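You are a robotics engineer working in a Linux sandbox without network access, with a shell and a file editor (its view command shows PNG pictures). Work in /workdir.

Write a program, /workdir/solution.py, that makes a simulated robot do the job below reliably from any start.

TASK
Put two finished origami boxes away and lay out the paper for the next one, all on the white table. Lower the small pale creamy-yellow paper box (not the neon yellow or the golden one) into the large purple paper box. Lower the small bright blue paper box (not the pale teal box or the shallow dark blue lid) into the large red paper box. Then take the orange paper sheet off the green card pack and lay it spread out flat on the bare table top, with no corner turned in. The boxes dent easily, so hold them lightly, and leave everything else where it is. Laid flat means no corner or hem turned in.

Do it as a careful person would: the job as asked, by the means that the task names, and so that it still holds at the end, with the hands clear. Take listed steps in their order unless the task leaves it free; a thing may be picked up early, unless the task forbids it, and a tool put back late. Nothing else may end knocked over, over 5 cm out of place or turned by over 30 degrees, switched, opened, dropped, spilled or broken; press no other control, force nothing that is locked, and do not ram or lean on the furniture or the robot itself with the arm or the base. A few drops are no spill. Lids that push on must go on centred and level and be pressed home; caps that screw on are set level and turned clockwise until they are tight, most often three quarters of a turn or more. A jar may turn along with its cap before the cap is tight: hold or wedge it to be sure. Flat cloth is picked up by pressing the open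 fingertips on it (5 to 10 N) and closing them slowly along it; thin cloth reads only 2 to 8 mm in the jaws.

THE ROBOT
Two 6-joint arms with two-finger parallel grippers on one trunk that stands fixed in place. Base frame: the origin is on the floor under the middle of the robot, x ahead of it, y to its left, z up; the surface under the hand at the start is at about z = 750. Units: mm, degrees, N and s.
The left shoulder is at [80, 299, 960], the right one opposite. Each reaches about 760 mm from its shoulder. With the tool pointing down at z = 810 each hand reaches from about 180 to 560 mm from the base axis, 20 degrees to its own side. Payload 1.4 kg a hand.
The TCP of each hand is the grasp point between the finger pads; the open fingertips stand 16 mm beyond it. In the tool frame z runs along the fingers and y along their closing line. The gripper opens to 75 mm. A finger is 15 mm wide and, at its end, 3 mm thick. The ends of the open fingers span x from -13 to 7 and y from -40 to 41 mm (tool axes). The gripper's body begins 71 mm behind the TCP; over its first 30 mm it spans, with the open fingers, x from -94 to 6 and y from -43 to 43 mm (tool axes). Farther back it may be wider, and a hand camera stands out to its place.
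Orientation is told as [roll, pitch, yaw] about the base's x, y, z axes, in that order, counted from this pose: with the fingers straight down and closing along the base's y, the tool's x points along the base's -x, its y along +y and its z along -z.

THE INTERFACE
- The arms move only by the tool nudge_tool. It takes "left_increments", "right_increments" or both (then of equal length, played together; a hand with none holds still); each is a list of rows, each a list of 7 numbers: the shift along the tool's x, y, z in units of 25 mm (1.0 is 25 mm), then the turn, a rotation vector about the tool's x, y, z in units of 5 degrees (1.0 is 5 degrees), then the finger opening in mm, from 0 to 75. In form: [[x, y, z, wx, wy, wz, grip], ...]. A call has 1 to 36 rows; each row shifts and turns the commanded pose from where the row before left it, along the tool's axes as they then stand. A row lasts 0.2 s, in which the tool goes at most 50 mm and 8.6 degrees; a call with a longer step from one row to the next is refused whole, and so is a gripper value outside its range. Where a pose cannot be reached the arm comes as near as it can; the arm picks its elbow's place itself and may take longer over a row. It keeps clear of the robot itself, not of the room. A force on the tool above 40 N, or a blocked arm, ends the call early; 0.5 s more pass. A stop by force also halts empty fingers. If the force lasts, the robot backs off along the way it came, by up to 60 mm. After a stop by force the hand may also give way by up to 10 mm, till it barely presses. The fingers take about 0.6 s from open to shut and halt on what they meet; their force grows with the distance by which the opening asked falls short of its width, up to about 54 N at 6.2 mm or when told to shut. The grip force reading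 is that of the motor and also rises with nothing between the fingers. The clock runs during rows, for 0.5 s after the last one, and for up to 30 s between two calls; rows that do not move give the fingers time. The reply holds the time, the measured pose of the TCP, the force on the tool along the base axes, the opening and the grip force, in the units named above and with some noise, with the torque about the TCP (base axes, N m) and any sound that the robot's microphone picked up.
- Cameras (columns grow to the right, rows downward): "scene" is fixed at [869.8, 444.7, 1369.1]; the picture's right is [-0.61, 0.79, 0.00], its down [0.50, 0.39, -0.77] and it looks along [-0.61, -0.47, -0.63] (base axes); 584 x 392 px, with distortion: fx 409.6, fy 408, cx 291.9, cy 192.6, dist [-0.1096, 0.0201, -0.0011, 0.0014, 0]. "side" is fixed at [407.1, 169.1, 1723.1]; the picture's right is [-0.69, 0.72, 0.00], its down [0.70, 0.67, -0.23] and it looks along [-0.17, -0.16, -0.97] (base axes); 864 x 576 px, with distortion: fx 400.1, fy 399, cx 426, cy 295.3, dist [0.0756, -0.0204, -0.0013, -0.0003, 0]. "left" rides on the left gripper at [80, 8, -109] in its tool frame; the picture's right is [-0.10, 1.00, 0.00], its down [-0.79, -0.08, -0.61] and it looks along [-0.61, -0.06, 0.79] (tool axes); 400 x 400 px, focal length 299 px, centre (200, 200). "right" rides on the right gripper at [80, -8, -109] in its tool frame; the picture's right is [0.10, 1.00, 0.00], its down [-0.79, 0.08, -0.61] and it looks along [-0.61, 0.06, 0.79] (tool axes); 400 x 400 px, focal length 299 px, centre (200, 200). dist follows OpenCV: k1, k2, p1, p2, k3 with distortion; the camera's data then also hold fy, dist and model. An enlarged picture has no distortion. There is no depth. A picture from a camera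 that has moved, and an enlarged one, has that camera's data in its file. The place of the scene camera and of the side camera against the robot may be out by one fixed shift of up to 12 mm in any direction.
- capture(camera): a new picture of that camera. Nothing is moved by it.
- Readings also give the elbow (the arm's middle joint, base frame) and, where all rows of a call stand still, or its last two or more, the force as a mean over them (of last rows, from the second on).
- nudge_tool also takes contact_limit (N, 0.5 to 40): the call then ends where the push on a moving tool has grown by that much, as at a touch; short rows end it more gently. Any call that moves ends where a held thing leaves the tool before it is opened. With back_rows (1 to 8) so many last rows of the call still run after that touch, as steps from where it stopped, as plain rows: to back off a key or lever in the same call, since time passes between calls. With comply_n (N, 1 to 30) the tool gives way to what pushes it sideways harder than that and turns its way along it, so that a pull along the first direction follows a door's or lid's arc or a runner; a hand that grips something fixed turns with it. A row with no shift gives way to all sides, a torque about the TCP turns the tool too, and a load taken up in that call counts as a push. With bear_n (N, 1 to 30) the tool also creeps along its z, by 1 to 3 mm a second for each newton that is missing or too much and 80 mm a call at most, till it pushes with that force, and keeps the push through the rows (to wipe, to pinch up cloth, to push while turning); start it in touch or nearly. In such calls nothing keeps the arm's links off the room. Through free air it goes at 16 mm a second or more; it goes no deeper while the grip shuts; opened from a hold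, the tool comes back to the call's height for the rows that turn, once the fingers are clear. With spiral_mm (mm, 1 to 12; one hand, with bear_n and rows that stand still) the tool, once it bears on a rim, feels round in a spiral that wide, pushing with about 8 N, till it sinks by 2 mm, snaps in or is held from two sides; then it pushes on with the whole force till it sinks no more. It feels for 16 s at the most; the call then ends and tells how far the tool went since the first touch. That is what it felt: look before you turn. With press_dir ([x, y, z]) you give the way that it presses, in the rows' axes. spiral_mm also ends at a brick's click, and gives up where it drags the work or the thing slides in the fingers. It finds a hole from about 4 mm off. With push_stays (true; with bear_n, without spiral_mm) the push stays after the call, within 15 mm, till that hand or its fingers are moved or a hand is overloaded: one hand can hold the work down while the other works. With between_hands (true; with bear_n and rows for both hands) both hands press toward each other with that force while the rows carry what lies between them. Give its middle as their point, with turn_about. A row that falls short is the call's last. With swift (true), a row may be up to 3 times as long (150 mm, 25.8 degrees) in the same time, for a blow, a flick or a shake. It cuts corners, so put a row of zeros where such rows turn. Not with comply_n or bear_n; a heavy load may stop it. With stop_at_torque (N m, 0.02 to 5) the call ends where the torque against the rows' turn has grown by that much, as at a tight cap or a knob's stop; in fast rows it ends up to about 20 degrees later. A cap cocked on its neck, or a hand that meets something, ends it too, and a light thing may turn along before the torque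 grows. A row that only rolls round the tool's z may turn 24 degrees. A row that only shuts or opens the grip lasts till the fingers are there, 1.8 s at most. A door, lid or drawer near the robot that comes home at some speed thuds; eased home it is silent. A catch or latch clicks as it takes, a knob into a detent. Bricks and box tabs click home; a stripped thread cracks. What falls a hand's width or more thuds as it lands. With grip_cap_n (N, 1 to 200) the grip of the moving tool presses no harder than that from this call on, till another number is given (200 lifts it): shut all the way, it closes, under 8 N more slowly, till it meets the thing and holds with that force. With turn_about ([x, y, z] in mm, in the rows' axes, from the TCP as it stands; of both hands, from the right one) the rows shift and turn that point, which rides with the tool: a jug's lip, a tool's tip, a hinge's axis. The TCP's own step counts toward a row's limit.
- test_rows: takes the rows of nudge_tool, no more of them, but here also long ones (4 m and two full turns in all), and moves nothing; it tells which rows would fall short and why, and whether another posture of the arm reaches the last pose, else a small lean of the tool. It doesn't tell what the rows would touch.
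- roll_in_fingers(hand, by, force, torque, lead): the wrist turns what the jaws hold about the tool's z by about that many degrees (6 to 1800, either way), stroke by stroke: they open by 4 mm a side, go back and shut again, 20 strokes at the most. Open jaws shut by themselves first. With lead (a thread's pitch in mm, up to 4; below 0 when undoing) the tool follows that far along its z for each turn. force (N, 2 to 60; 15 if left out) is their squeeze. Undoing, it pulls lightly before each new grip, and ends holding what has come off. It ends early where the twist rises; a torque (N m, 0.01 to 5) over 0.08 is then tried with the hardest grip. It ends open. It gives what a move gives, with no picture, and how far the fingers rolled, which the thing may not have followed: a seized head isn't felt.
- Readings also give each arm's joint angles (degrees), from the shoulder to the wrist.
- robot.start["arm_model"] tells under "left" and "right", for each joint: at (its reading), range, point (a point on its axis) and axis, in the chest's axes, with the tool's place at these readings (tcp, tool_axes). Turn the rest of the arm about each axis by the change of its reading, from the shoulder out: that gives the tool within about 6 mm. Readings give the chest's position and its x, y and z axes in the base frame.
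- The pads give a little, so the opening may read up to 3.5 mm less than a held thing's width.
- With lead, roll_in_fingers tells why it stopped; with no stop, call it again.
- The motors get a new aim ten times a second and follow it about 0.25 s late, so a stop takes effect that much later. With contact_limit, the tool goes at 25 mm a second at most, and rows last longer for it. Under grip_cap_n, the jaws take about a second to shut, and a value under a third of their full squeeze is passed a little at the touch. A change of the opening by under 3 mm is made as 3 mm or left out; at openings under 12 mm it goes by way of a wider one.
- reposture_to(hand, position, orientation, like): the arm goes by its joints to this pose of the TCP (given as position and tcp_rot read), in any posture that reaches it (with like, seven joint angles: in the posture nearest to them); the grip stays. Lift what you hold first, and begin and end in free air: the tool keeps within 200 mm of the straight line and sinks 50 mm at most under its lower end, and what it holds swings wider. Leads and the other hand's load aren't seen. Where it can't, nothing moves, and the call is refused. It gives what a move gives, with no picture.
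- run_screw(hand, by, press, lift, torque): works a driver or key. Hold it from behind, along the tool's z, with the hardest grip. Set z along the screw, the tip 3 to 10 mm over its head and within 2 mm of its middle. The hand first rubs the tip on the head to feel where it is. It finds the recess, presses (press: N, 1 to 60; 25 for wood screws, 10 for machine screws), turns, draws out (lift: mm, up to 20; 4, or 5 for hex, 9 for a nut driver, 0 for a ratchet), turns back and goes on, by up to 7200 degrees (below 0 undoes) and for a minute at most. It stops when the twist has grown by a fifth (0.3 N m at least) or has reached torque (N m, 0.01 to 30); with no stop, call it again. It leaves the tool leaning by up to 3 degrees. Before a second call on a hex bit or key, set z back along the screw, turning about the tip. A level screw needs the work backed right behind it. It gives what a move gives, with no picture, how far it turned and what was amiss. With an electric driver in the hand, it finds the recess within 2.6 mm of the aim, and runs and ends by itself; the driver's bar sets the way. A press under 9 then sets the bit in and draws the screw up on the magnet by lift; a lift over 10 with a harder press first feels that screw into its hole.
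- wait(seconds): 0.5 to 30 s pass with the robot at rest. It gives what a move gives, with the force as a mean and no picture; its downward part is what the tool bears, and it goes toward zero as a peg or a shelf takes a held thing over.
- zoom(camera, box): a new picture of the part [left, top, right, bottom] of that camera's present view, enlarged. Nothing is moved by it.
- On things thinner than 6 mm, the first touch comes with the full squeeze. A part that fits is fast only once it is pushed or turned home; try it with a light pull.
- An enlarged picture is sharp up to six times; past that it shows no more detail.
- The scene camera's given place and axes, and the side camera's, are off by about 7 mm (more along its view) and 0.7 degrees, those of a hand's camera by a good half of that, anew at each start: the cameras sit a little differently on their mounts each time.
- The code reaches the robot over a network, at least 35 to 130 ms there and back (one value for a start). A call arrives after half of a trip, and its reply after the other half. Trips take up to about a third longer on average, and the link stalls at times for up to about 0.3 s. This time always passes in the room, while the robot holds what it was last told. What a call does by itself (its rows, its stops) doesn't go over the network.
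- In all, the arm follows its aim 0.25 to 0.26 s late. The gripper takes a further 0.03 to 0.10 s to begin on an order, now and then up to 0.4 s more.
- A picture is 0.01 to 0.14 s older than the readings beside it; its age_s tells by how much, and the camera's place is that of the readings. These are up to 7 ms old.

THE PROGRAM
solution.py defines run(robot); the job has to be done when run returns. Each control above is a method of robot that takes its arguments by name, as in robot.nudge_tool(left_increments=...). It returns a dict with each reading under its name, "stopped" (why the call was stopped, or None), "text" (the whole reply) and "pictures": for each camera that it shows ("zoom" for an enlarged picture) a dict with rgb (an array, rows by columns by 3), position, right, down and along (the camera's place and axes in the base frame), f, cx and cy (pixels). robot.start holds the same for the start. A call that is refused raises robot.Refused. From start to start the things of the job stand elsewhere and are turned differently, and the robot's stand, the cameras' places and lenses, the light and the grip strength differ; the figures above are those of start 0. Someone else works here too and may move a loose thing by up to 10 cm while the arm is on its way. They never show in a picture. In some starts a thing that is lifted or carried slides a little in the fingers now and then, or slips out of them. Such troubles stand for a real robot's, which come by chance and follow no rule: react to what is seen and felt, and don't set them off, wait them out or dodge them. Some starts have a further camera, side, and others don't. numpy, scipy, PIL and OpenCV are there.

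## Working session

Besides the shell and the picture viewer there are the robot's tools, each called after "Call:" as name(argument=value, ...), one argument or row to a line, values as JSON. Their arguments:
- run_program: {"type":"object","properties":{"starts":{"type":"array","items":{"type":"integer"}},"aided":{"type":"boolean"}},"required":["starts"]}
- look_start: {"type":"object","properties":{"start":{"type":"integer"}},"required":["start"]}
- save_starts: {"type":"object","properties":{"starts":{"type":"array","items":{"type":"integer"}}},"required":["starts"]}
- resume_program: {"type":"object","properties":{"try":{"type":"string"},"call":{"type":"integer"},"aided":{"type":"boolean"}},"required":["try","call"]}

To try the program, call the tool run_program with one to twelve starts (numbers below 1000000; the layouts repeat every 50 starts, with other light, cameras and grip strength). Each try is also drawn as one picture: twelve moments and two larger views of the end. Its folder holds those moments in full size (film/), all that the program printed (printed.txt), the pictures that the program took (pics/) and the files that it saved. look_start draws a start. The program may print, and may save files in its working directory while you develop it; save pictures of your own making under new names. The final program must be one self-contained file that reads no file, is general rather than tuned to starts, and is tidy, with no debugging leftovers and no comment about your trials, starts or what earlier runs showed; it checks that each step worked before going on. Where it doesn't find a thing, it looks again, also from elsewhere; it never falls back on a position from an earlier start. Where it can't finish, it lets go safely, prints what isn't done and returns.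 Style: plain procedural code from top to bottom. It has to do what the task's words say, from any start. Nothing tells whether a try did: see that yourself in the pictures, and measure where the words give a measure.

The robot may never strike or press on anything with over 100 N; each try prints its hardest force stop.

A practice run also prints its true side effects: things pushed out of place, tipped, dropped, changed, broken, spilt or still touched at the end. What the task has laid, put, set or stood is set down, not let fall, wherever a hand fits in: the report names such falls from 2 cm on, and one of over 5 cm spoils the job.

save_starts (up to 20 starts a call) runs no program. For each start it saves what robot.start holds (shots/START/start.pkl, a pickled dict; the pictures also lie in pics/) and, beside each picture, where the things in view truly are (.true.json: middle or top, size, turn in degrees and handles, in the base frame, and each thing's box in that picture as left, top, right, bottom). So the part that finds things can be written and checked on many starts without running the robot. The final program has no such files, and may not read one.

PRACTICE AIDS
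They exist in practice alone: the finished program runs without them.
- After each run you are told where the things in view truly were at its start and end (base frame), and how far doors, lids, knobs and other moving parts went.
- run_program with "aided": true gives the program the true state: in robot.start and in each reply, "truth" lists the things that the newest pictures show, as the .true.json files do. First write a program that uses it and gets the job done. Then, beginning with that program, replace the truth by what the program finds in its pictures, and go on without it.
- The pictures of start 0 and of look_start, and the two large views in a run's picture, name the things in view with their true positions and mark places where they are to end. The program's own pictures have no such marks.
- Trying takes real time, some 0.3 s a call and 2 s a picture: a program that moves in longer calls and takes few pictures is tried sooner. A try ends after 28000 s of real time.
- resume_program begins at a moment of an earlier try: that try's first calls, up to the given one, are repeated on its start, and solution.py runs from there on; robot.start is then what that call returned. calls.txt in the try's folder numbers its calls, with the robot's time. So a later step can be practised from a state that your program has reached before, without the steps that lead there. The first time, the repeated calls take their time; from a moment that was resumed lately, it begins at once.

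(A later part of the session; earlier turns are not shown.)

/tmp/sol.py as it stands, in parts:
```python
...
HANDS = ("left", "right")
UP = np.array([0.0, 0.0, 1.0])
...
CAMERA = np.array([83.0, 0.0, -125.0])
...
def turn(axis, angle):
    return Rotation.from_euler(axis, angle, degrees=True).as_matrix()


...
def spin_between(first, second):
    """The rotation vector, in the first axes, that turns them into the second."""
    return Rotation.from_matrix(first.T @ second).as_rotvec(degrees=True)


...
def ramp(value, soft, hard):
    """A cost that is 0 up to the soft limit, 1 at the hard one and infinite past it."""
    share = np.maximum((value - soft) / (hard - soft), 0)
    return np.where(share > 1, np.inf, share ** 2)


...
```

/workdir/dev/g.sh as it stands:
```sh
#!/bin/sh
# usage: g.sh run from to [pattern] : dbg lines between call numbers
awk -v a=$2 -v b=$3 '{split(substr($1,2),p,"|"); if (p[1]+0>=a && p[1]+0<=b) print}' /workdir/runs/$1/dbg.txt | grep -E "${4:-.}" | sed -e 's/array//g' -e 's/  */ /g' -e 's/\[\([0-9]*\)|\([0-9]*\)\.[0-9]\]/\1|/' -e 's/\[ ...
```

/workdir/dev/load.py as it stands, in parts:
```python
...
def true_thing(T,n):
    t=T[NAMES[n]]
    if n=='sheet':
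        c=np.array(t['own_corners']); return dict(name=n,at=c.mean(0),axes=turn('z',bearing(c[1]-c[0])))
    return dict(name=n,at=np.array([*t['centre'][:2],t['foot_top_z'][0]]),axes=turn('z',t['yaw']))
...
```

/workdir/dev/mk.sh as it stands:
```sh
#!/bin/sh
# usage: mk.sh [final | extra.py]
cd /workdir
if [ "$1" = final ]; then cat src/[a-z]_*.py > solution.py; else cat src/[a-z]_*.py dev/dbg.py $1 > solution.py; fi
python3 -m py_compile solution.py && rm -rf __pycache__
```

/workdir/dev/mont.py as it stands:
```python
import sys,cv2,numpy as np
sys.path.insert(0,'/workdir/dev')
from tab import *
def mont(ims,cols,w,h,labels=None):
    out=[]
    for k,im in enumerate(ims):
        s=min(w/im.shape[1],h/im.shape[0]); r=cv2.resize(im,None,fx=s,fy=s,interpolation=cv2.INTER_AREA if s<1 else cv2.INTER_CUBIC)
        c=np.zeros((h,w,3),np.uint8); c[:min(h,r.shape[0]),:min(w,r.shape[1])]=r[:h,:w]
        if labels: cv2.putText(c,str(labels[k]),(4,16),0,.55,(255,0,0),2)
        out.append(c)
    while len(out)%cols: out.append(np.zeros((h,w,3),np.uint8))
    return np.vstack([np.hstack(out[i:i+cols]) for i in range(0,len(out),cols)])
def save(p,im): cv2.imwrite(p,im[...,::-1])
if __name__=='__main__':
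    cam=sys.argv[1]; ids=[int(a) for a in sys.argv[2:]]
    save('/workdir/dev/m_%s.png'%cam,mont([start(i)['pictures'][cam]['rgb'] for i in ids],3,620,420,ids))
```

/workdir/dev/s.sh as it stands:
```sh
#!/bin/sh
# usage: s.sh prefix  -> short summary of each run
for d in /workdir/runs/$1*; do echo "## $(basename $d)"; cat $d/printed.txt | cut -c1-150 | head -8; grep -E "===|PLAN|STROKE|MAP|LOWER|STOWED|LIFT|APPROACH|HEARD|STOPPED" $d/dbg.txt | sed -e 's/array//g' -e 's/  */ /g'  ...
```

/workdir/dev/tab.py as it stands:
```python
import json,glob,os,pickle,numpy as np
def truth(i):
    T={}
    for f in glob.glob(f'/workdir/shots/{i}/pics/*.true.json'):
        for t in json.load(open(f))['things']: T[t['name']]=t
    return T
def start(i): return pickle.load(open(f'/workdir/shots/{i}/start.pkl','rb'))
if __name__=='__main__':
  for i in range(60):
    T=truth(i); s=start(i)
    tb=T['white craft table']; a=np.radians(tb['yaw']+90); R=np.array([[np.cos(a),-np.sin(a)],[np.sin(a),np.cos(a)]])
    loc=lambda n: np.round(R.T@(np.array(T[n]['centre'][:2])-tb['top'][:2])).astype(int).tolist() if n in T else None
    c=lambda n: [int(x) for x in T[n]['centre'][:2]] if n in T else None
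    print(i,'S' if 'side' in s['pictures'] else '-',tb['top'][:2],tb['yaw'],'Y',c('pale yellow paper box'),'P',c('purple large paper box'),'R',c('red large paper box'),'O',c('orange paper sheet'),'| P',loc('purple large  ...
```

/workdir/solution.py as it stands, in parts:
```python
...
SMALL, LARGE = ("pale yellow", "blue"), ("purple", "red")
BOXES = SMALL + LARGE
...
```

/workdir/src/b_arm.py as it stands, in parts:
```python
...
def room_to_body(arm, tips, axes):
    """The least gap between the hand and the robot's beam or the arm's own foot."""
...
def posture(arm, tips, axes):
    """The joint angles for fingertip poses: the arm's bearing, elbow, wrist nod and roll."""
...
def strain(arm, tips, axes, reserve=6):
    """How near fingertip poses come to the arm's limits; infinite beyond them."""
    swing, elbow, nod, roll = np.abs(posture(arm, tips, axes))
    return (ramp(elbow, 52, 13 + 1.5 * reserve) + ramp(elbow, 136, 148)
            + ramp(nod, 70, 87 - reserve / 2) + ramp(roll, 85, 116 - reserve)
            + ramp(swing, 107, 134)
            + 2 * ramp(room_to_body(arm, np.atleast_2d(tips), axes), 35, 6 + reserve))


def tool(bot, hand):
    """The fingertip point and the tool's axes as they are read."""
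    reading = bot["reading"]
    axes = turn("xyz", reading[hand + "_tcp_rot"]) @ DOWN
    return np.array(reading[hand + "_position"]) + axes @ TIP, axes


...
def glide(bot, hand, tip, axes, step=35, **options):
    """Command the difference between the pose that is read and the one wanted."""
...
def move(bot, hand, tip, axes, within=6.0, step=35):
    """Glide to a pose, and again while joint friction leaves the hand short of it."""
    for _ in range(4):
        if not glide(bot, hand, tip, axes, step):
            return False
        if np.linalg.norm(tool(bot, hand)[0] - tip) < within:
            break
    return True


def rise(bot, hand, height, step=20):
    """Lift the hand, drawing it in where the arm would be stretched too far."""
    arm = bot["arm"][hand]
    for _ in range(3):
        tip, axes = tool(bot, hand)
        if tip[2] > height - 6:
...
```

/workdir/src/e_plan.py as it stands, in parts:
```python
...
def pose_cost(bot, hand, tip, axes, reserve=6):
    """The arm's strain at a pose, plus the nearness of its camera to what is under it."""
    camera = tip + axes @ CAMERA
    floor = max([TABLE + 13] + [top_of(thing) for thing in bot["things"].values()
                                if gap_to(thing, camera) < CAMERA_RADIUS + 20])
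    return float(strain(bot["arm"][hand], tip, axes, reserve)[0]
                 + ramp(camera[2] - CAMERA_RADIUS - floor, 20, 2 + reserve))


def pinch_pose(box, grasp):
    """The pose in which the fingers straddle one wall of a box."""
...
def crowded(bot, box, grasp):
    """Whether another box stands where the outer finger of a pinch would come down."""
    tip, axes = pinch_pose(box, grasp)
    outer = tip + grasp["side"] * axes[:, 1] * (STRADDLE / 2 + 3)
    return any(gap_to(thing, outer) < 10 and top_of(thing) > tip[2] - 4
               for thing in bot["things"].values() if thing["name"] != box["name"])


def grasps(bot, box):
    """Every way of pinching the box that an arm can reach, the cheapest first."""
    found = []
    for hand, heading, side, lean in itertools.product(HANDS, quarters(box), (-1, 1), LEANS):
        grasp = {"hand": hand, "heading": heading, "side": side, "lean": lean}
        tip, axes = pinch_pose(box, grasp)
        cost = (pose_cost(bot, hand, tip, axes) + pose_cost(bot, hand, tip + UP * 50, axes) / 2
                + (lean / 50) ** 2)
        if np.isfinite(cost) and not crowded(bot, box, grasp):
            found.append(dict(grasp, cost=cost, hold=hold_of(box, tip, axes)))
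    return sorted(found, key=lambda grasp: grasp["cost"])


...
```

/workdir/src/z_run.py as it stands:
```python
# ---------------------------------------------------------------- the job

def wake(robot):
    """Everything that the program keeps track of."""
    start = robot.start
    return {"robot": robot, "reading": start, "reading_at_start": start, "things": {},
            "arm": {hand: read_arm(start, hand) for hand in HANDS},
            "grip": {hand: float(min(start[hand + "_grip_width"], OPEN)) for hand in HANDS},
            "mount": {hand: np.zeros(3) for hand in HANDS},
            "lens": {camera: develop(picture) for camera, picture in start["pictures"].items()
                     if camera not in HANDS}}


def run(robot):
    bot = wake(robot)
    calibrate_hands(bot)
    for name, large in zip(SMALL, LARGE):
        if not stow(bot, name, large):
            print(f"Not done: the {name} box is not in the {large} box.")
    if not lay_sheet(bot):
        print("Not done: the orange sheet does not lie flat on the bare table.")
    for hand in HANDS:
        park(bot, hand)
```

```bash
cd /workdir && cat src/c_vis.py; grep -c REACH runs/04[34]*/dbg.txt | grep -v ":0"
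```

```text
# ---------------------------------------------------------------- pictures

def develop(picture):
    """Add colours measured against the white of the table to a picture."""
    rgb = cv2.GaussianBlur(picture["rgb"].astype(np.float32), (0, 0), 0.7)
    top = rgb.max(2)
    grey = (top - rgb.min(2) < 0.22 * top) & (top < 250)
    white = np.full(3, 200, np.float32)
    if grey.any():
        white = np.median(rgb[grey & (top >= np.percentile(top[grey], 70))], 0)
    even = rgb / white * (white.mean() / max(white.mean(), 110))
    hue, saturation, value = cv2.split(cv2.cvtColor(even, cv2.COLOR_RGB2HSV))
    saturation[rgb.min(2) > 248] = 0
    return dict(picture, fixed=True, even=even, hue=hue, saturation=saturation, value=value,
                axes=np.array([picture["right"], picture["down"], picture["along"]]).T,
                focus=np.array([picture["f"], picture.get("fy", picture["f"])]),
                centre=np.array([picture["cx"], picture["cy"]]) - 0.5)


def limb_points(bot, hand):
    """Points strung along an arm and its hand."""
    arm, (tip, axes) = bot["arm"][hand], tool(bot, hand)
    wrist = tip + axes @ arm["wrist"]
    joints = [arm["foot"] - UP * 80, arm["foot"], np.array(bot["reading"][hand + "_elbow"]),
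              wrist - axes[:, 2] * arm["last"], tip + axes @ [-35, 0, -50]]
    return np.vstack([np.linspace(a, b, 7) for a, b in zip(joints, joints[1:])]
                     + [tip + axes @ [45, 0, -125]])


def look(bot, camera, part=None):
    """A new picture, or an enlarged part of one, with what is known about its camera."""
    if part is None:
        picture = develop(bot["robot"].capture(camera=camera)["pictures"][camera])
    else:
        picture = develop(bot["robot"].zoom(camera=camera, box=part)["pictures"]["zoom"])
    picture.update(camera=camera, fixed=camera not in HANDS)
    picture["limbs"] = np.vstack([limb_points(bot, hand) for hand in HANDS if hand != camera])
    if camera in HANDS:
        picture["position"] = picture["position"] - tool(bot, camera)[1] @ bot["mount"][camera]
    return picture


def look_at(bot, camera, point, radius):
    """An enlarged picture of the table round a point from a fixed camera, or None."""
    whole = bot["lens"][camera]
    rim = [point + radius * turn("z", angle)[:, 0] for angle in range(0, 360, 30)]
    pixels, size = project(whole, np.array(rim)), whole["hue"].shape[::-1]
    low, high = np.clip(pixels.min(0), 0, size), np.clip(pixels.max(0), 0, size)
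    if (high - low).min() > 40:
        return look(bot, camera, [int(value) for value in (*low, *high)])
    return None


def project(picture, points):
    """The pixels at which points in the base frame appear."""
    local = (points - picture["position"]) @ picture["axes"]
    x, y = (local[..., k] / np.maximum(local[..., 2], 1) for k in (0, 1))
    if "dist" in picture:
        k1, k2, p1, p2 = picture["dist"][:4]
        r2 = np.minimum(x * x + y * y, 2.5)
        radial = 1 + k1 * r2 + k2 * r2 * r2
        x, y = (x * radial + 2 * p1 * x * y + p2 * (r2 + 2 * x * x),
                y * radial + 2 * p2 * x * y + p1 * (r2 + 2 * y * y))
    return np.stack([x, y], -1) * picture["focus"] + picture["centre"]


def ground(picture, pixel, height):
    """The point at a given height that a pixel shows."""
    flat = (pixel - picture["centre"]) / picture["focus"]
    if "dist" in picture:
        flat = cv2.undistortPoints(flat.reshape(1, 1, 2), np.eye(3), np.array(picture["dist"]))
    ray = picture["axes"] @ [*flat.ravel(), 1]
    return picture["position"] + ray * (height - picture["position"][2]) / min(ray[2], -0.01)


def sample(image, pixels):
    return cv2.remap(image, np.clip(pixels, -9, 9999).astype(np.float32), None, cv2.INTER_LINEAR)


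def polygon(shape, pixels):
    """A mask of the convex hull of some pixels."""
    mask = np.zeros(shape, np.uint8)
    hull = cv2.convexHull(np.round(np.clip(pixels, -9999, 9999) * 4).astype(np.int32))
    return cv2.fillConvexPoly(mask, hull, 1, shift=2) > 0


def area(pixels):
    return max(cv2.contourArea(cv2.convexHull(pixels.astype(np.float32))), 1)


def despeckle(mask):
    return cv2.morphologyEx(mask.astype(np.uint8), cv2.MORPH_OPEN, np.ones((3, 3))) > 0


def grow(mask, pixels):
    return cv2.dilate(mask.astype(np.uint8), np.ones((2 * pixels + 1,) * 2)) > 0


def without_crumbs(mask):
    parts = ndimage.label(mask, np.ones((3, 3)))[0]
    return mask & (np.bincount(parts.ravel()) > 4)[parts]


def dull(picture, value, chroma):
    """Where a picture is dark and grey, as the robot's own parts are."""
    return (picture["value"] < value) & (picture["saturation"] * picture["value"] < chroma)


def coloured(picture, name):
    hue, tolerance, least, most = COLOUR[name]
    off, saturation = wrap(picture["hue"] - hue), picture["saturation"]
    if name == "pale yellow":
        most = most - 0.03 * np.maximum(off, 0)  # neon yellow is greener and stronger
    return ((np.abs(off) < tolerance) & (saturation > least) & (saturation <= most)
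            & (saturation * picture["value"] > 0.07))


def evidence(picture, name, behind=()):
    """Per pixel: 1 for the thing's colour, 0 where it may be hidden, else -1."""
    hidden = dull(picture, 0.42, 0.07)
    for other in behind:
        hidden |= coloured(picture, other)
    own = coloured(picture, name)
    signs = np.where(own, 1, ndimage.binary_fill_holes(own) - 1)
    return np.where(grow(despeckle(hidden), 2), 0, signs).astype(np.float32)


def mount_error(picture, tip, axes):
    """The camera's shift on its mount, by the open fingertips; None if they are unclear."""
    tips = tip + np.array([[10, -39, -2], [10, 39, -2]]) @ axes.T
    dark = despeckle(dull(picture, 0.55, 0.14))
    parts = ndimage.label(dark)[0]
    fingers = np.isin(parts, parts[-1][dark[-1]])
    seen = []
    for u, v in project(picture, tips).round().astype(int):
        rows, columns = np.nonzero(fingers[v - 35:v + 35, u - 35:u + 35])
        if len(rows) == 0:
            return None
        seen.append([u - 35 + columns[rows < rows.min() + 4].mean(), v - 35.5 + rows.min()])
    shift = np.zeros(3)
    for _ in range(4):
        misses = [(project(picture, tips + axes @ (shift + nudge)) - seen).ravel()
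                  for nudge in np.vstack([np.zeros(3), np.eye(3)])]
        shift -= np.linalg.lstsq((misses[1:] - misses[0]).T, misses[0], rcond=None)[0]
    return shift if np.linalg.norm(misses[0]) < 2.5 and np.abs(shift).max() < 15 else None


# ---------------------------------------------------------------- outlines

def trace(picture, signs, name, at, axes, reach):
    """Points on the model's outline, their normals, and the edge seen near each."""
    body = CORNERS * SIZE[name]
    pixels = project(picture, at + body @ axes.T)
    hull = cv2.convexHull(pixels.astype(np.float32), returnPoints=False).ravel()
    points, normals = [], []
    for a, b in zip(hull, np.roll(hull, -1)):
        run = pixels[b] - pixels[a]
        count = int(min(np.linalg.norm(body[b] - body[a]) / 3, np.linalg.norm(run) / 2))
        for share in np.linspace(0.06, 0.94, count):
            points.append(body[a] + share * (body[b] - body[a]))
            normals.append(np.array([run[1], -run[0]]) / np.linalg.norm(run))
    if not points:
        return np.zeros((0, 3)), np.zeros((0, 2)), np.zeros((0, 2))
    points, normals = np.array(points), np.array(normals)
    edges = project(picture, at + points @ axes.T)
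    offsets = np.arange(-reach - 3, reach + 4)
    profiles = sample(signs, edges[:, None] + offsets[:, None] * normals[:, None])
    drop = ndimage.correlate1d(profiles, [1, 1, 1, 0, -1, -1, -1], axis=1)[:, 3:-3]
    best = np.argmax(drop - 0.3 * np.abs(offsets[3:-3]) / reach, axis=1)
    edges = edges + (best - reach)[:, None] * normals
    # The edge lies where the colour is halfway between the inside and the outside.
    offsets = np.arange(-3, 3.1, 0.5)
    colours = sample(picture["even"], edges[:, None] + offsets[:, None] * normals[:, None])
    colours = colours - colours[:, -2:].mean(1, keepdims=True)
    inside = colours[:, :2].mean(1, keepdims=True)
    shares = np.clip((colours * inside).sum(2) / ((inside ** 2).sum(2) + 1e-6), 0, 1)
    edges = edges + (shares.sum(1) / 2 - 3.25)[:, None] * normals
    clear = drop.max(1) > 4
    return points[clear], normals[clear], edges[clear]


def refine(picture, signs, name, at, axes, spread):
    """Fit a thing's outline. spread: how far its pose may be off, along and about its axes."""
    scale = picture["f"] / np.linalg.norm(at - picture["position"])
    stiffness = np.diag(1 / np.square(spread, dtype=float))
    change = np.zeros(6)

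    def pose(change):
        return at + axes @ change[:3], axes @ spin(change[3:])

    def misses(change):
        place, turned = pose(change)
        pixels = project(picture, place + points @ turned.T)
        return ((pixels - edges) * normals).sum(1) / max(scale, 0.5)

    for reach in (12, 8, 5, 3, 3):
        points, normals, edges = trace(picture, signs, name, *pose(change), int(reach * scale) + 2)
        for _ in range(3):
            miss = misses(change)
            slopes = np.array([misses(change + 0.1 * e) - miss for e in np.eye(6)]) / 0.1
            weighted = slopes * 0.45 / (1 + (4 * miss / reach) ** 2)
            change = change - np.linalg.solve(weighted @ slopes.T + stiffness,
                                              weighted @ miss + stiffness @ change)
    return rate(picture, signs, name, *pose(change))


def rate(picture, signs, name, at, axes):
    """A thing at a pose, with how well its outline matches and how much of it is seen."""
    pixels = project(picture, corners(name, at, axes))
    inside = polygon(signs.shape, pixels)
    around = grow(inside, max(3, int(0.1 * np.sqrt(area(pixels))))) & ~inside
    found = despeckle(signs > 0)
    hits = (found & inside).sum()
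    claims = (inside & (signs != 0)).sum() + 2 * (found & around).sum()
    return {"name": name, "at": at, "axes": axes,
            "match": hits / max(claims, 1), "seen": hits / area(pixels)}


def look_alike(picture, signs, box):
    """True for a flat sheet of a box's colour, and for the golden or neon yellow box.

    A sheet has no shading. The other yellows are stronger, though glare washes them out.
    """
    inside = polygon(signs.shape, project(picture, corners(box["name"], box["at"], box["axes"])))
    core = despeckle(signs > 0) & ~grow(~inside, 1)
    if not core.any():
        return True
    value = picture["value"][core]
    dim, bright = np.percentile(value, (10, 90))
    strength = np.median(picture["saturation"][core] + (value - 1) / 4)
    return bright < 1.13 * dim or (box["name"] == "pale yellow" and strength > 0.66)


def align(picture, signs, name, at, choices):
    """Slide a thing's silhouette over the picture for each of some axes; keep the best."""
    pixels = project(picture, corners(name, at, choices[0]))
    middle, zoom = pixels.mean(0), 40 / np.ptp(pixels, axis=0).max()
    patch = cv2.warpAffine(signs, np.c_[zoom * np.eye(2), 50 - zoom * middle], (101, 101))
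    results = []
    for axes in choices:
        shape = polygon((61, 61), (project(picture, corners(name, at, axes)) - middle) * zoom + 30)
        scores = cv2.matchTemplate(patch, shape.astype(np.float32), cv2.TM_CCORR)
        _, score, _, corner = cv2.minMaxLoc(scores)
        results.append((score, axes, (np.array(corner) - 20) / zoom))
    _, axes, shift = max(results, key=lambda result: result[0])
    centre = corners(name, at, axes).mean(0)
    return at + ground(picture, project(picture, centre) + shift, centre[2]) - centre, axes


def merit(thing):
    return thing["match"] * np.sqrt(thing["seen"]) if thing and thing["match"] > 0.72 else 0


def locate(picture, name, height, near=(0, 0), radius=950, behind=(), leeway=8):
    """The best fit of a thing that stands at about a given height, or None."""
    signs = evidence(picture, name, behind)
    _, _, stats, middles = cv2.connectedComponentsWithStats(despeckle(signs > 0).astype(np.uint8))
    half = UP * SIZE[name][2] / 2
    headings = [turn("z", angle) for angle in range(0, 90, 10)]
    slant = 0.7 if picture["fixed"] else 3
    fits = [None]
    for size, middle in zip(stats[1:, 4], middles[1:]):
        at = ground(picture, middle, height + half[2]) - half
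        share = size / area(project(picture, corners(name, at, np.eye(3))))
        if apart(at, near) < radius and 0.15 < share < 2.2:
            for _ in range(2):
                at, axes = align(picture, signs, name, at, headings)
            fit = refine(picture, signs, name, at, axes, (40, 40, leeway, slant, slant, 30))
            if name not in BOXES or not look_alike(picture, signs, fit):
                fits.append(fit)
    return max(fits, key=merit)


def follow(picture, thing, behind=()):
    """Find a thing again at or near its last pose, or None."""
    name, signs = thing["name"], evidence(picture, thing["name"], behind)
    fit = refine(picture, signs, name, thing["at"], thing["axes"], (10, 10, 6, 2, 2, 10))
    if fit["match"] < 0.88 or fit["seen"] < 0.5:
        other = locate(picture, name, thing["at"][2], thing["at"], 160, behind, leeway=15)
        if merit(other) > 1.03 * merit(fit):
            fit = other
    return fit if merit(fit) > 0.45 else None


runs/043_start2107/dbg.txt:60
runs/043_start2109/dbg.txt:4
runs/044_start3011/dbg.txt:13
runs/044_start3019/dbg.txt:16
runs/044_start3046/dbg.txt:5
```

```bash
cd /workdir && for r in 043_start2107 043_start2109 044_start3011; do echo "## $r"; grep -B1 -A0 -E "move" runs/$r/dbg.txt | grep -A1 REACH | grep -v "^--" | sed -e 's/array//g' -e 's/  */ /g' -e 's/hand out of reach, approached as far as the arm can//' | cut -c1-150 | head -40; done; sh dev/s.sh 043_start2107 50
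```

```text
## 043_start2107
[126|167.9] REACH left  row 2 (row 2: the arm would meet the robot's body; short by 4.0 mm and 1.0 degrees)
[126|168.9] move l [ 7.6 -206.6 905.6] err [21.7 11.7 2.9] [ 3.8 -0.4 6.8] 
[137|185.8] REACH left  row 5 (row 5: the arm would meet the robot's body; short by 3.0 mm and 0.0 degrees)
[137|187.4] move l [ 260. 440. 1040.] err [-212.2 -564.1 -86.3] [ 16.7 -10.4 50.3] 
[148|205.5] REACH left  row 5 (row 5: the arm would meet the robot's body; short by 3.0 mm and 0.0 degrees)
[148|207.1] move l [ 260. 440. 1040.] err [-211.3 -563.7 -86.2] [ 16.8 -10.3 50.2] 
[165|236.3] REACH left  row 6 (row 6: the arm would meet the robot's body; short by 4.0 mm and 0.0 degrees)
[165|238.1] move l [ 260. 440. 1040.] err [-210.7 -563.4 -85.3] [ 16.8 -10.3 50. ] 
[179|258.0] REACH left  row 5 (row 5: the arm would meet the robot's body; short by 3.0 mm and 0.0 degrees)
[179|259.6] move l [ 260. 440. 1040.] err [-210.5 -563.7 -85.1] [ 16.9 -10.4 50. ] 
[189|280.0] REACH left  row 6 (row 6: the arm would meet the robot's body; short by 3.0 mm and 0.0 degrees)
[189|281.7] move l [ 260. 440. 1040.] err [-209.2 -563.4 -84.6] [ 16.8 -10.3 49.7] 
[208|316.9] REACH left  row 5 (row 5: the arm would meet the robot's body; short by 3.0 mm and 0.0 degrees)
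[208|318.4] move l [ 260. 440. 1040.] err [-208.9 -563.7 -83.7] [ 17. -10.3 49.5] 
[222|337.4] REACH left  row 5 (row 5: the arm would meet the robot's body; short by 3.0 mm and 0.0 degrees)
[222|338.9] move l [ 260. 440. 1040.] err [-208.7 -563.7 -83.1] [ 17. -10.3 49.5] 
## 043_start2109
[103|156.1] REACH left  row 1 (row 1: the arm would meet the robot's body; short by 4.0 mm and 1.0 degrees)
[103|156.9] move l [ 8.7 -141.6 913.3] err [65.6 27.7 19.7] [ 8.5 4.5 19.8] 
## 044_start3011
[109|169.1] REACH left  row 1 (row 1: the arm would meet the other arm; short by 11.0 mm and 1.0 degrees)
[109|169.9] move l [ 115.2 -226.1 910.1] err [10.1 17.6 38. ] [-1.6 0. -3.3] 
[176|339.3] REACH left  row 3 (row 3: the arm would meet the robot's body; short by 3.0 mm and 0.0 degrees)
[177|348.3] move l [ 260. 440. 1040.] err [ -6.5 -378.6 -42.3] [ 9.8 -5.4 25. ] 
[196|423.0] REACH right  row 13 (row 13: joint 4 at its end (1 is at the shoulder); short by 4.0 mm and 7.0 degrees)
[197|430.2] move r [ 284.3 -375.4 1002.3] err [-1.6 1. -2.7] [-1. -0.2 -0.2] 
## 043_start2107
4|8 PLAN pale yellow right h -23 side -1 lean 18 cost 0.22 ('purple', ([419.2, 57.6, 749.3]));24|32 APPROACH True True;37|45 LIFT ok;46|58 LOWER True held;65|82 STOWED True True ;65|82 === STOW pale yellow True;67|82 PLAN blue right h 71 side 1 lean 12 cost 0.09 ('red', ([ 434.9, -105.1, 746.6]));81|103 APPROACH True True;93|116 LIFT ok;102|127 LOWER True held;116|145 STOWED True True ;116|145 === STOW blue True;120|145 MAP room -75.0 best 24.0;120|145 STROKE ('right', 0, 25, ([ 207.6, -268.8, 762.5]), ([ 198. , -390.9, 762.5]), 12, 168);122|157 MAP room -75.0 best 24.0;122|157 STROKE ('right', 0, 25, ([ 207.6, -268.8, 762.5]), ([ 198. , -390.9, 762.5]), 12, 168);127|168 MAP room -75.0 best 24.0;127|168 STROKE ('right',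 0, 25, ([ 207.6, -268.8, 762.5]), ([ 198. , -390.9, 762.5]), 12, 168);140|191 STROKE ('right', 0, 25, ([ 204.2, -257.4, 761. ]), ([ 194.6, -379.5, 761. ]), 12, 169);171|242 MAP room -70.5 best 28.5;171|242 STROKE ('right', -135, 0, ([ 184.1, -511.5, 753.2]), ([ 277. , -609.8, 753.2]), 16, 52);181|265 STROKE ('right', -135, 0, ([ 194.9, -508.3, 756.6]), ([ 287.8, -606.6, 756.6]), 16, 52);214|326 === INSPECT (np.True_, np.True_) ;214|326 === SHEET True;
```

```bash
cd /workdir && python3 - <<'E'
import glob,os,re,numpy as np
tot=0
for d in sorted(glob.glob('runs/0[34]*')):
    if int(os.path.basename(d)[:3])<33 or not os.path.exists(d+'/dbg.txt'): continue
    out=[]
    for l in open(d+'/dbg.txt'):
        m=re.search(r'\[(\d+)\|.*move (\w) \[([^\]]*)\] err \[([^\]]*)\]',l)
        if m:
            tot+=1
            e=np.array(m[4].split(),float); p=np.array(m[3].split(),float)
            if np.linalg.norm(e)>8 and 'STOPPED' not in l: out.append('%s:%s%s e%s'%(m[1],m[2],p.round().astype(int).tolist(),e.round().astype(int).tolist()))
    if out: print(os.path.basename(d),' '.join(out[:4]),len(out))
print(tot)
E
```

```text
034_start301 137:l[446, 157, 894] e[8, 62, -4] 204:l[464, 191, 760] e[3, -4, 13] 218:l[429, 169, 893] e[9, 47, -5] 231:l[449, 204, 760] e[1, -1, 14] 4
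034_start302 116:l[392, 284, 750] e[-1, -2, 10] 1
035_start303 161:r[483, -218, 890] e[-17, 63, -20] 256:l[313, -6, 887] e[28, 36, -2] 274:l[313, -6, 887] e[-2, 4, -7] 3
035_start305 361:r[528, -28, 787] e[6, 3, 6] 1
036_start318 160:l[413, 133, 765] e[2, -1, 8] 1
038_start2005 130:l[684, 20, 830] e[-3, 2, -7] 1
039_start2015 129:r[128, -486, 824] e[0, 2, 26] 145:r[128, -486, 824] e[-1, 1, 26] 2
039_start2017 11:l[642, 245, 829] e[-2, 1, -9] 1
039_start2059 104:l[4, -128, 909] e[67, 29, 20] 1
043_start2107 126:l[8, -207, 906] e[22, 12, 3] 137:l[260, 440, 1040] e[-212, -564, -86] 148:l[260, 440, 1040] e[-211, -564, -86] 165:l[260, 440, 1040] e[-211, -563, -85] 8
043_start2109 103:l[9, -142, 913] e[66, 28, 20] 1
044_start3011 109:l[115, -226, 910] e[10, 18, 38] 177:l[260, 440, 1040] e[-6, -379, -42] 2
044_start3019 162:r[322, -259, 792] e[-11, 15, 25] 167:r[332, -258, 771] e[-21, 14, 47] 172:r[336, -259, 747] e[-25, 14, 70] 177:r[336, -259, 748] e[-25, 14, 69] 4
044_start3046 210:l[-27, -178, 902] e[80, 35, 20] 1
4238
```

```bash
cd /workdir && sh dev/g.sh 044_start3011 100 240 "move|STROKE|REACH|INSP|SHEET" 140 | sed -e 's/hand out of reach, approached as far as the arm can//' | cut -c1-125; sh dev/g.sh 039_start2015 120 150 "move|STROKE|REACH|INSP|SHEET" 140 | sed -e 's/hand out of reach, approached as far as the arm can//'
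```

```text
102| STROKE None
103| move r [260. -440. 1040.] err [-4.1 3.2 -0.5] [0.6 0.8 0.5] 
105| REACH left  row 30 (row 30: the arm would meet the other arm; short by 4.0 mm and 1.
106| REACH left  row 1 (row 1: the arm would meet the other arm; short by 10.0 mm and 1.0
107| REACH left  row 1 (row 1: the arm would meet the other arm; short by 12.0 mm and 1.0
108| REACH left  row 1 (row 1: the arm would meet the other arm; short by 11.0 mm and 1.0
109| REACH left  row 1 (row 1: the arm would meet the other arm; short by 11.0 mm and 1.0
109| move l [115.2 -226.1 910.1] err [10.1 17.6 38.] [-1.6 0. -3.3] 
110| STROKE None
112| STROKE ('right', 0, 25, ([198.1, -310. , 762.6]), ([267.8, -300.8, 762.6]), 7, 383)
113| move l [310.2 -113.5 910.1] err [-2.9 -5. -0.3] [-0.1 0.1 0.5] 
114| STROKE ('right', 0, 25, ([198.1, -310. , 762.6]), ([267.8, -300.8, 762.6]), 7, 383)
116| move l [260. 440. 1040.] err [1.1 1.6 -2.3] [-0.2 0.7 -0.1] 
117| move r [146.9 -430.8 953.3] err [2.8 -1.7 0.9] [0.4 -0.2 -0.2] 
118| STROKE ('right', 0, 25, ([198.1, -310. , 762.6]), ([267.8, -300.8, 762.6]), 7, 383)
120| STROKE ('right', 0, 25, ([198.1, -310. , 762.6]), ([267.8, -300.8, 762.6]), 7, 383)
122| move r [198.1 -310. 832.6] err [5.4 0.7 1.1] [-0.1 -0.6 -0.] 
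123| STROKE ('right', 0, 25, ([197.8, -341.8, 759.8]), ([254.2, -320.3, 759.8]), 7, 386)
124| move r [197.8 -341.8 804.8] err [-0. 1.8 -1.4] [0.1 -0.4 0.5] 
125| move r [197.8 -341.8 776.8] err [-1.4 -0.6 0.5] [-0.1 0.5 0.] 
132| move r [254.7 -321.3 810.] err [0.5 2.2 -0.4] [-0.3 0. 0.1] 
133| move r [255.2 -319.1 860.] err [-0.8 0.4 0.3] [0. 0. 0.] 
134| move r [260. -440. 1040.] err [1.8 0.1 0.5] [0.1 -0. 0.] 
138| STROKE ('right', 0, 25, ([189.4, -327.1, 759.]), ([247.4, -280.8, 759.]), 9, 151)
140| move l [237.7 -98. 912.1] err [0.4 -1.7 2.1] [-0.1 -0.5 -0.1] 
141| STROKE ('right', 0, 25, ([189.4, -327.1, 759.]), ([247.4, -280.8, 759.]), 9, 151)
142| move l [260. 440. 1040.] err [3.8 -2.5 -1.5] [-0.2 0.2 1.] 
144| move r [189.4 -327.1 829.] err [0.5 0.3 0.3] [-0.1 -0.2 -0.] 
145| STROKE ('right', 0, 25, ([196.7, -346. , 768.]), ([243.8, -314.1, 768.]), 7, 153)
146| move r [196.7 -346. 813.] err [-3.8 1.9 -0.9] [-0.2 0.6 0.3] 
148| move r [196.7 -346. 785.] err [-2.1 -0.2 -1.4] [0.1 0.1 -0.1] 
155| move r [243.3 -315.7 810.] err [0.5 2.2 -0.7] [-0.2 -0.3 0.3] 
156| move r [243.7 -313.5 860.] err [0.8 -0.1 0.4] [0. 0.1 -0.1] 
157| move r [260. -440. 1040.] err [-0.8 -1. -1.2] [0.2 0.1 0.2] 
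161| STROKE ('right', 90, 0, ([346.1, -263.8, 754.6]), ([531.3, -251.3, 754.6]), 24, 228)
162| move l [264.9 -76.9 906.8] err [2.8 2.5 1.9] [-0.2 -0. -0.6] 
163| STROKE ('right', 90, 0, ([346.1, -263.8, 754.6]), ([531.3, -251.3, 754.6]), 24, 221)
164| move l [71.8 -188.4 906.8] err [1.5 1.1 0.3] [0.8 0.1 0.7] 
165| STROKE ('right', 90, 0, ([346.1, -263.8, 754.6]), ([531.3, -251.3, 754.6]), 24, 221)
167| STROKE ('right', 90, 0, ([346.1, -263.8, 754.6]), ([531.3, -251.3, 754.6]), 24, 219)
169| move l [73.1 -177.4 940.] err [0.3 -1.3 3.1] [0.1 -0.2 -0.1] 
170| REACH left  row 13 (row 13: the arm would meet the robot's body; short by 6.0 mm and
171| REACH left  row 4 (row 4: the arm would meet the robot's body; short by 3.0 mm and 0
172| REACH left  row 4 (row 4: the arm would meet the robot's body; short by 4.0 mm and 0
173| REACH left  row 5 (row 5: the arm would meet the robot's body; short by 3.0 mm and 0
174| REACH left  row 4 (row 4: the arm would meet the robot's body; short by 4.0 mm and 0
175| REACH left  row 5 (row 5: the arm would meet the robot's body; short by 3.0 mm and 0
176| REACH left  row 3 (row 3: the arm would meet the robot's body; short by 3.0 mm and 0
177| move l [260. 440. 1040.] err [-6.5 -378.6 -42.3] [9.8 -5.4 25.] 
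178| move r [235.6 -249.1 950.1] err [-0.6 2. 4.4] [-0.7 0.2 -0.5] 
179| STROKE ('right', 90, 0, ([346.1, -263.8, 754.6]), ([531.3, -251.3, 754.6]), 24, 219)
180| move l [260. 440. 1040.] err [-2.3 1.5 0.9] [-0.4 0.1 0.2] 
182| move r [346.1 -323.8 824.6] err [0.4 -0.8 0.1] [0.5 0.1 -0.3] 
185| move r [346.5 -324.5 860.] err [1.3 -0.6 0.5] [0. 0. 0.] 
186| move r [260. -440. 1040.] err [1.6 0.4 0.7] [-0.3 -0.4 -0.7] 
190| STROKE ('right', 90, 0, ([346. , -263.8, 754.6]), ([543.7, -248.9, 754.6]), 25, 206)
192| move l [190. -114.9 941.6] err [2. 2.1 3.6] [-0. -0.5 -0.6] 
193| STROKE ('right', 90, 0, ([346. , -263.8, 754.6]), ([543.7, -248.9, 754.6]), 25, 200)
195| move l [260. 440. 1040.] err [2.6 -4.4 -0.7] [-0.4 0.2 0.7] 
196| REACH right  row 13 (row 13: joint 4 at its end (1 is at the shoulder); short by 4.0
197| move r [284.3 -375.4 1002.3] err [-1.6 1. -2.7] [-1. -0.2 -0.2] 
198| STROKE ('right', 90, 0, ([346. , -263.8, 754.6]), ([543.7, -248.9, 754.6]), 25, 200)
200| STROKE ('right', 90, 0, ([346. , -263.8, 754.6]), ([543.7, -248.9, 754.6]), 25, 200)
202| move r [346. -323.8 824.6] err [0.4 1.7 -0.3] [-0.1 -0.1 0.1] 
203| STROKE ('right', 90, 0, ([320.8, -283.9, 762.1]), ([518.4, -268.9, 762.1]), 25, 200)
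204| move r [320.8 -283.9 807.1] err [-1.9 0.4 -5.2] [-0.8 -0.4 -0.1] 
206| move r [320.8 -283.9 779.1] err [-2. 0.2 -1.3] [-0.1 0.1 0.2] 
217| move r [518.8 -268.8 810.] err [2. -0.4 1.4] [0.1 -0.3 -0.2] 
218| move r [520.8 -269.2 860.] err [-2.1 -0.6 -2.5] [-0.3 0.1 0.1] 
219| move r [260. -440. 1040.] err [0.1 0.1 -1.1] [-0.8 -0.3 -0.3] 
223| === INSPECT (np.True_, np.True_) 
223| === SHEET True
120| move r [260. -440. 1040.] err [1.2 -1.1 -0.1] [-0. 0.4 -0.6] 
124| STROKE ('right', 0, 0, ([188.2, -485.5, 754.]), ([257. , -569.2, 754.]), 13, 58)
127| REACH right  row 2 (row 2: the arm would meet the robot's body; short by 14.0 mm and
128| REACH right  row 1 (row 1: the arm would meet the robot's body; short by 7.0 mm and 
129| REACH right  row 1 (row 1: the arm would meet the robot's body; short by 6.0 mm and 
129| move r [128.2 -485.5 824.] err [0.5 2. 26.2] [-0.7 -0.3 0.6] 
134| move r [128.7 -483.5 860.] err [1.4 -2.5 -4.6] [0.6 -0.2 -0.] 
136| move r [260. -440. 1040.] err [1.1 0.1 -0.2] [-0.1 0.2 0.] 
140| STROKE ('right', 0, 0, ([188.1, -485.5, 754.]), ([263.2, -575.7, 754.]), 14, 60)
143| REACH right  row 2 (row 2: the arm would meet the robot's body; short by 14.0 mm and
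144| REACH right  row 1 (row 1: the arm would meet the robot's body; short by 7.0 mm and 
145| REACH right  row 1 (row 1: the arm would meet the robot's body; short by 6.0 mm and 
145| move r [128.1 -485.5 824.] err [-0.9 1.3 26.1] [-0.8 0.4 0.3] 
146| STROKE ('right', -135, 0, ([174.3, -526.9, 755.1]), ([249.4, -617.1, 755.1]), 14, 58)
150| move r [127.2 -484.2 860.] err [1.1 -2.5 -4.5] [0.5 -0.2 -0.1] 
```

```bash
cd /workdir && python3 - <<'E'
def sub(path, old, new):
    s=open(path).read(); assert s.count(old)==1,(path,old,s.count(old)); open(path,'w').write(s.replace(old,new))
sub('src/b_arm.py','''    """How near fingertip poses come to the arm's limits; infinite beyond them."""
    swing, elbow, nod, roll = np.abs(posture(arm, tips, axes))
    return (ramp(elbow, 52, 13 + 1.5 * reserve) + ramp(elbow, 136, 148)
            + ramp(nod, 70, 87 - reserve / 2) + ramp(roll, 85, 116 - reserve)
            + ramp(swing, 107, 134)
''','''    """How near fingertip poses come to the arm's limits; infinite beyond them.

    A nearly straight arm misreads forces, and one swung far inward meets the trunk.
    """
    angles = posture(arm, tips, axes)
    outward, (elbow, nod, roll) = angles[0] * np.sign(arm["foot"][1]), np.abs(angles[1:])
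    return (ramp(elbow, 52, 13 + 1.5 * reserve) + 6 * ramp(elbow, 30, 13) + ramp(elbow, 136, 148)
            + ramp(nod, 70, 87 - reserve / 2) + ramp(roll, 85, 116 - reserve)
            + ramp(outward, 107, 134) + ramp(outward, -64, -76)
''')
sub('src/b_arm.py','''    """Glide to a pose, and again while joint friction leaves the hand short of it."""
    for _ in range(4):
        if not glide(bot, hand, tip, axes, step):
            return False
        if np.linalg.norm(tool(bot, hand)[0] - tip) < within:
            break
    return True
''','''    """Glide to a pose, and again while joint friction leaves the hand short of it.

    False if it is stopped or stays far off; a pose of the latter kind is not planned again.
    """
    for _ in range(4):
        if not glide(bot, hand, tip, axes, step):
            return False
        miss = np.linalg.norm(tool(bot, hand)[0] - tip)
        if miss < within:
            break
    if miss > 18:
        bot["barred"][hand].append((tip, axes))
    return miss <= 18
''')
sub('src/e_plan.py','''    camera = tip + axes @ CAMERA
    floor''','''    for place, turned in bot["barred"][hand]:
        if np.linalg.norm(place - tip) < 30 and np.linalg.norm(spin_between(turned, axes)) < 7:
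            return np.inf
    camera = tip + axes @ CAMERA
    floor''')
sub('src/e_plan.py','''        cost = (pose_cost(bot, hand, tip, axes) + pose_cost(bot, hand, tip + UP * 50, axes) / 2
                + (lean / 50) ** 2)
        if np.isfinite(cost) and not crowded(bot, box, grasp):
            found''','''        cost = pose_cost(bot, hand, tip, axes) + (lean / 50) ** 2
        if np.isfinite(cost):
            cost += max(pose_cost(bot, hand, tip + offset, axes)
                        for offset in (25 * (UP - axes[:, 2]), 50 * UP)) / 2
        if np.isfinite(cost) and not crowded(bot, box, grasp):
            found''')
sub('src/z_run.py','''            "mount": {hand: np.zeros(3) for hand in HANDS},
''','''            "mount": {hand: np.zeros(3) for hand in HANDS}, "barred": {hand: [] for hand in HANDS},
''')
E
grep -n "bot = \|bot={\|bot = {" dev/*.py | head; python3 - <<'E'
import sys; sys.path.insert(0,'/workdir/dev')
from load import *
import pickle
st=pickle.load(open(sorted(glob.glob('/workdir/shots/*/start.pkl'))[0],'rb'))
class R: start=st
bot=wake(R)
box=dict(name='pale yellow',at=np.array([330.9,-234.7,734.6]),axes=turn('z',-1))
g=dict(hand='right',heading=-5,side=-1,lean=36)
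tip,axes=pinch_pose(box,g)
for off in (0*UP,25*(UP-axes[:,2]),50*UP, 45*UP-60*axes[:,2]):
    print(tip+off, room_to_body(bot['arm']['right'],(tip+off)[None],axes), pose_cost(bot,'right',tip+off,axes))
print(room_to_body(bot['arm']['right'],np.array([[311.5,-244,817]]),axes), posture(bot['arm']['right'],np.array([[311.5,-244,817]]),axes).ravel())
E
```

```text
dev/e10.py:4:    bot = {"robot": robot, "reading": start, "things": {}, "arm": {h: read_arm(start, h) for h in HANDS}, "grip": {"left": 26, "right": 16.}, "mount": {h: np.zeros(3) for h in HANDS}}
dev/e13.py:5:    bot = _wake(robot); bot['lens'].pop('side', None)
dev/e14.py:5:    bot = _wake(robot); bot['lens'].pop('side', None)
dev/e8.py:4:    bot = {"robot": robot, "reading": start, "things": {}, "arm": {h: read_arm(start, h) for h in HANDS}, "grip": {"left": 1.5, "right": 75.}, "mount": {h: np.zeros(3) for h in HANDS}}
dev/e9.py:4:    bot = {"robot": robot, "reading": start, "things": {}, "arm": {h: read_arm(start, h) for h in HANDS}, "grip": {"left": 26., "right": 16.}, "mount": {h: np.zeros(3) for h in HANDS}}
dev/final_v1.py:708:        robot = dull(picture, 0.35, 0.07) if picture["fixed"] else dull(picture, 0.5, 0.16)
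dev/final_v1.py:1377:    bot = wake(robot)
[ 335.89 -261.04  745.6 ] [17.35] 2.197325116011039
[ 321.2  -260.78  790.83] [2.6] inf
[ 335.89 -261.04  795.6 ] [17.29] 1.6812891461221164
[ 300.63 -260.43  839.14] [13.48] 2.312693091451476
[-3.65] [ 17.87 145.55   0.46  15.46]
```

```bash
cd /workdir && cat dev/mont.py | head -30; ls shots | wc -l; cat > dev/p1.py <<'E'
import sys; sys.path.insert(0,'/workdir/dev')
from load import *
import pickle, time, os
from multiprocessing import Pool
old={}
exec(compile(open('/workdir/runs/044_start3019/solution.py').read().split('# ================= development only')[0],'old','exec'),old)
def one(s):
    st=start(s); T={}
    for cam in ('scene','side'):
        try: T.update(truth(s,cam))
        except Exception: pass
    class R: start=st
    out=[]
    for G in (old,globals()):
        bot=G['wake'](R)
        try: bot['things']={n:true_thing(T,n) for n in BOXES}
        except KeyError: return '%s missing'%s
        line=''
        for n,l in zip(SMALL,LARGE):
            ch=G['grasps'](bot,bot['things'][n]); c,g=G['best_grasp'](bot,ch,bot['things'][l])
            line+=' %3d %s'%(len(ch),'%.1f %s%d'%(c,g['hand'][0],g['lean']) if g else 'relay')
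        out.append(line)
    return '%s %s%s'%(s,out[0],'' if out[0]==out[1] else '   -> '+out[1])
if __name__=='__main__':
    ss=sorted({int(d)%50:int(d) for d in sorted(os.listdir('/workdir/shots'),reverse=True)}.items())
    with Pool(4) as p:
        for l in p.map(one,[s for _,s in ss]): print(l)
E
python3 dev/p1.py
```

```text
import sys,cv2,numpy as np
sys.path.insert(0,'/workdir/dev')
from tab import *
def mont(ims,cols,w,h,labels=None):
    out=[]
    for k,im in enumerate(ims):
        s=min(w/im.shape[1],h/im.shape[0]); r=cv2.resize(im,None,fx=s,fy=s,interpolation=cv2.INTER_AREA if s<1 else cv2.INTER_CUBIC)
        c=np.zeros((h,w,3),np.uint8); c[:min(h,r.shape[0]),:min(w,r.shape[1])]=r[:h,:w]
        if labels: cv2.putText(c,str(labels[k]),(4,16),0,.55,(255,0,0),2)
        out.append(c)
    while len(out)%cols: out.append(np.zeros((h,w,3),np.uint8))
    return np.vstack([np.hstack(out[i:i+cols]) for i in range(0,len(out),cols)])
def save(p,im): cv2.imwrite(p,im[...,::-1])
if __name__=='__main__':
    cam=sys.argv[1]; ids=[int(a) for a in sys.argv[2:]]
    save('/workdir/dev/m_%s.png'%cam,mont([start(i)['pictures'][cam]['rgb'] for i in ids],3,620,420,ids))
70
0 missing
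1 missing
2 missing
3 missing
4 missing
5 missing
123456 missing
57 missing
58 missing
59 missing
10 missing
11 missing
12 missing
13 missing
14 missing
15 missing
16 missing
17 missing
18 missing
19 missing
20 missing
21 missing
22 missing
23 missing
24 missing
25 missing
26 missing
27 missing
28 missing
29 missing
30 missing
31 missing
32 missing
33 missing
34 missing
35 missing
36 missing
37 missing
38 missing
39 missing
40 missing
41 missing
42 missing
43 missing
44 missing
45 missing
46 missing
47 missing
48 missing
49 missing
```

```bash
cd /workdir && cat dev/tab.py | head -20; sed -i "s/    st=start(s); T={}/    st=start(s); T=truth(s)/; /for cam in ('scene','side'):/d; /try: T.update(truth(s,cam))/d; /except Exception: pass/d" dev/p1.py; python3 dev/p1.py
```

```text
import json,glob,os,pickle,numpy as np
def truth(i):
    T={}
    for f in glob.glob(f'/workdir/shots/{i}/pics/*.true.json'):
        for t in json.load(open(f))['things']: T[t['name']]=t
    return T
def start(i): return pickle.load(open(f'/workdir/shots/{i}/start.pkl','rb'))
if __name__=='__main__':
  for i in range(60):
    T=truth(i); s=start(i)
    tb=T['white craft table']; a=np.radians(tb['yaw']+90); R=np.array([[np.cos(a),-np.sin(a)],[np.sin(a),np.cos(a)]])
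    loc=lambda n: np.round(R.T@(np.array(T[n]['centre'][:2])-tb['top'][:2])).astype(int).tolist() if n in T else None
    c=lambda n: [int(x) for x in T[n]['centre'][:2]] if n in T else None
    print(i,'S' if 'side' in s['pictures'] else '-',tb['top'][:2],tb['yaw'],'Y',c('pale yellow paper box'),'P',c('purple large paper box'),'R',c('red large paper box'),'O',c('orange paper sheet'),'| P',loc('purple large paper box'),'R',loc('red large paper box'),'g' if 'pale green paper sheet' in T else '-', s['pictures']['scene']['position'].round())
0   22 0.3 l24  17 0.1 l12
1    8 0.6 l36  11 0.3 l28
2   22 0.3 l24  19 0.1 l12
3   24 0.2 r18  16 0.1 r12
4    8 0.6 l36  13 0.3 l28
5   15 relay  15 0.3 r28
123456   20 0.3 l28  15 0.1 l18
57   24 0.2 r18  16 0.1 r12
58    8 0.6 l36  11 0.3 l28
59   23 0.4 r28  16 0.1 r18
10    8 0.6 l36  13 0.4 l24
11   37 0.0 r6  18 1.5 r0
12    8 0.6 l36  13 0.3 l28
13   24 0.2 r24  18 0.1 r12
14    8 0.6 l36  13 0.3 l28
15   24 0.2 r18  16 0.1 r12
16   21 0.2 l24  17 0.1 l12
17    8 0.6 l36  13 0.3 l28
18   20 0.3 l28  15 0.1 l18
19   24 relay  21 0.1 r6
20    8 0.6 l36  13 0.3 l28
21   22 0.3 l24  19 0.1 l12
22   22 0.3 l24  17 0.1 l12
23   22 0.3 l24  17 0.1 l12
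24    8 0.6 l36  11 0.3 l28
25   24 0.2 r18  18 0.1 r12
26   20 0.3 l28  15 0.1 l18
27   22 0.3 l24  19 0.1 l12
28    9 0.5 l36   9 0.3 l24
29    7 0.7 l40  12 0.4 l28
30   20 0.3 l28  17 0.1 l18
31   34 0.1 l12  18 0.0 l0
32   21 0.2 l24  17 0.1 l12
33   34 0.1 l12  18 0.0 l0
34   21 0.2 l24  17 0.1 l12
35   15 0.4 r32  11 0.4 r28
36   15 0.4 r28  11 0.4 r28
37   20 0.3 l28  15 0.1 l18
38   22 0.3 l24  17 0.1 l12
39    9 0.5 l36  12 0.3 l24
40    8 0.6 l36   9 0.3 l28
41    8 0.6 l36  11 0.3 l28
42   24 relay  18 0.1 r12
43   22 0.3 l24  17 0.1 l12
44   22 0.3 l24  19 0.1 l12
45   24 0.2 r24  18 0.1 r12
46   34 relay  19 0.0 r6
47   22 0.3 l24  19 0.1 l12
48   21 0.2 l24  17 0.1 l12
49    7 0.7 l40  10 0.4 l28
```

```bash
cd /workdir && sh dev/mk.sh
```

```text
(no output)
```

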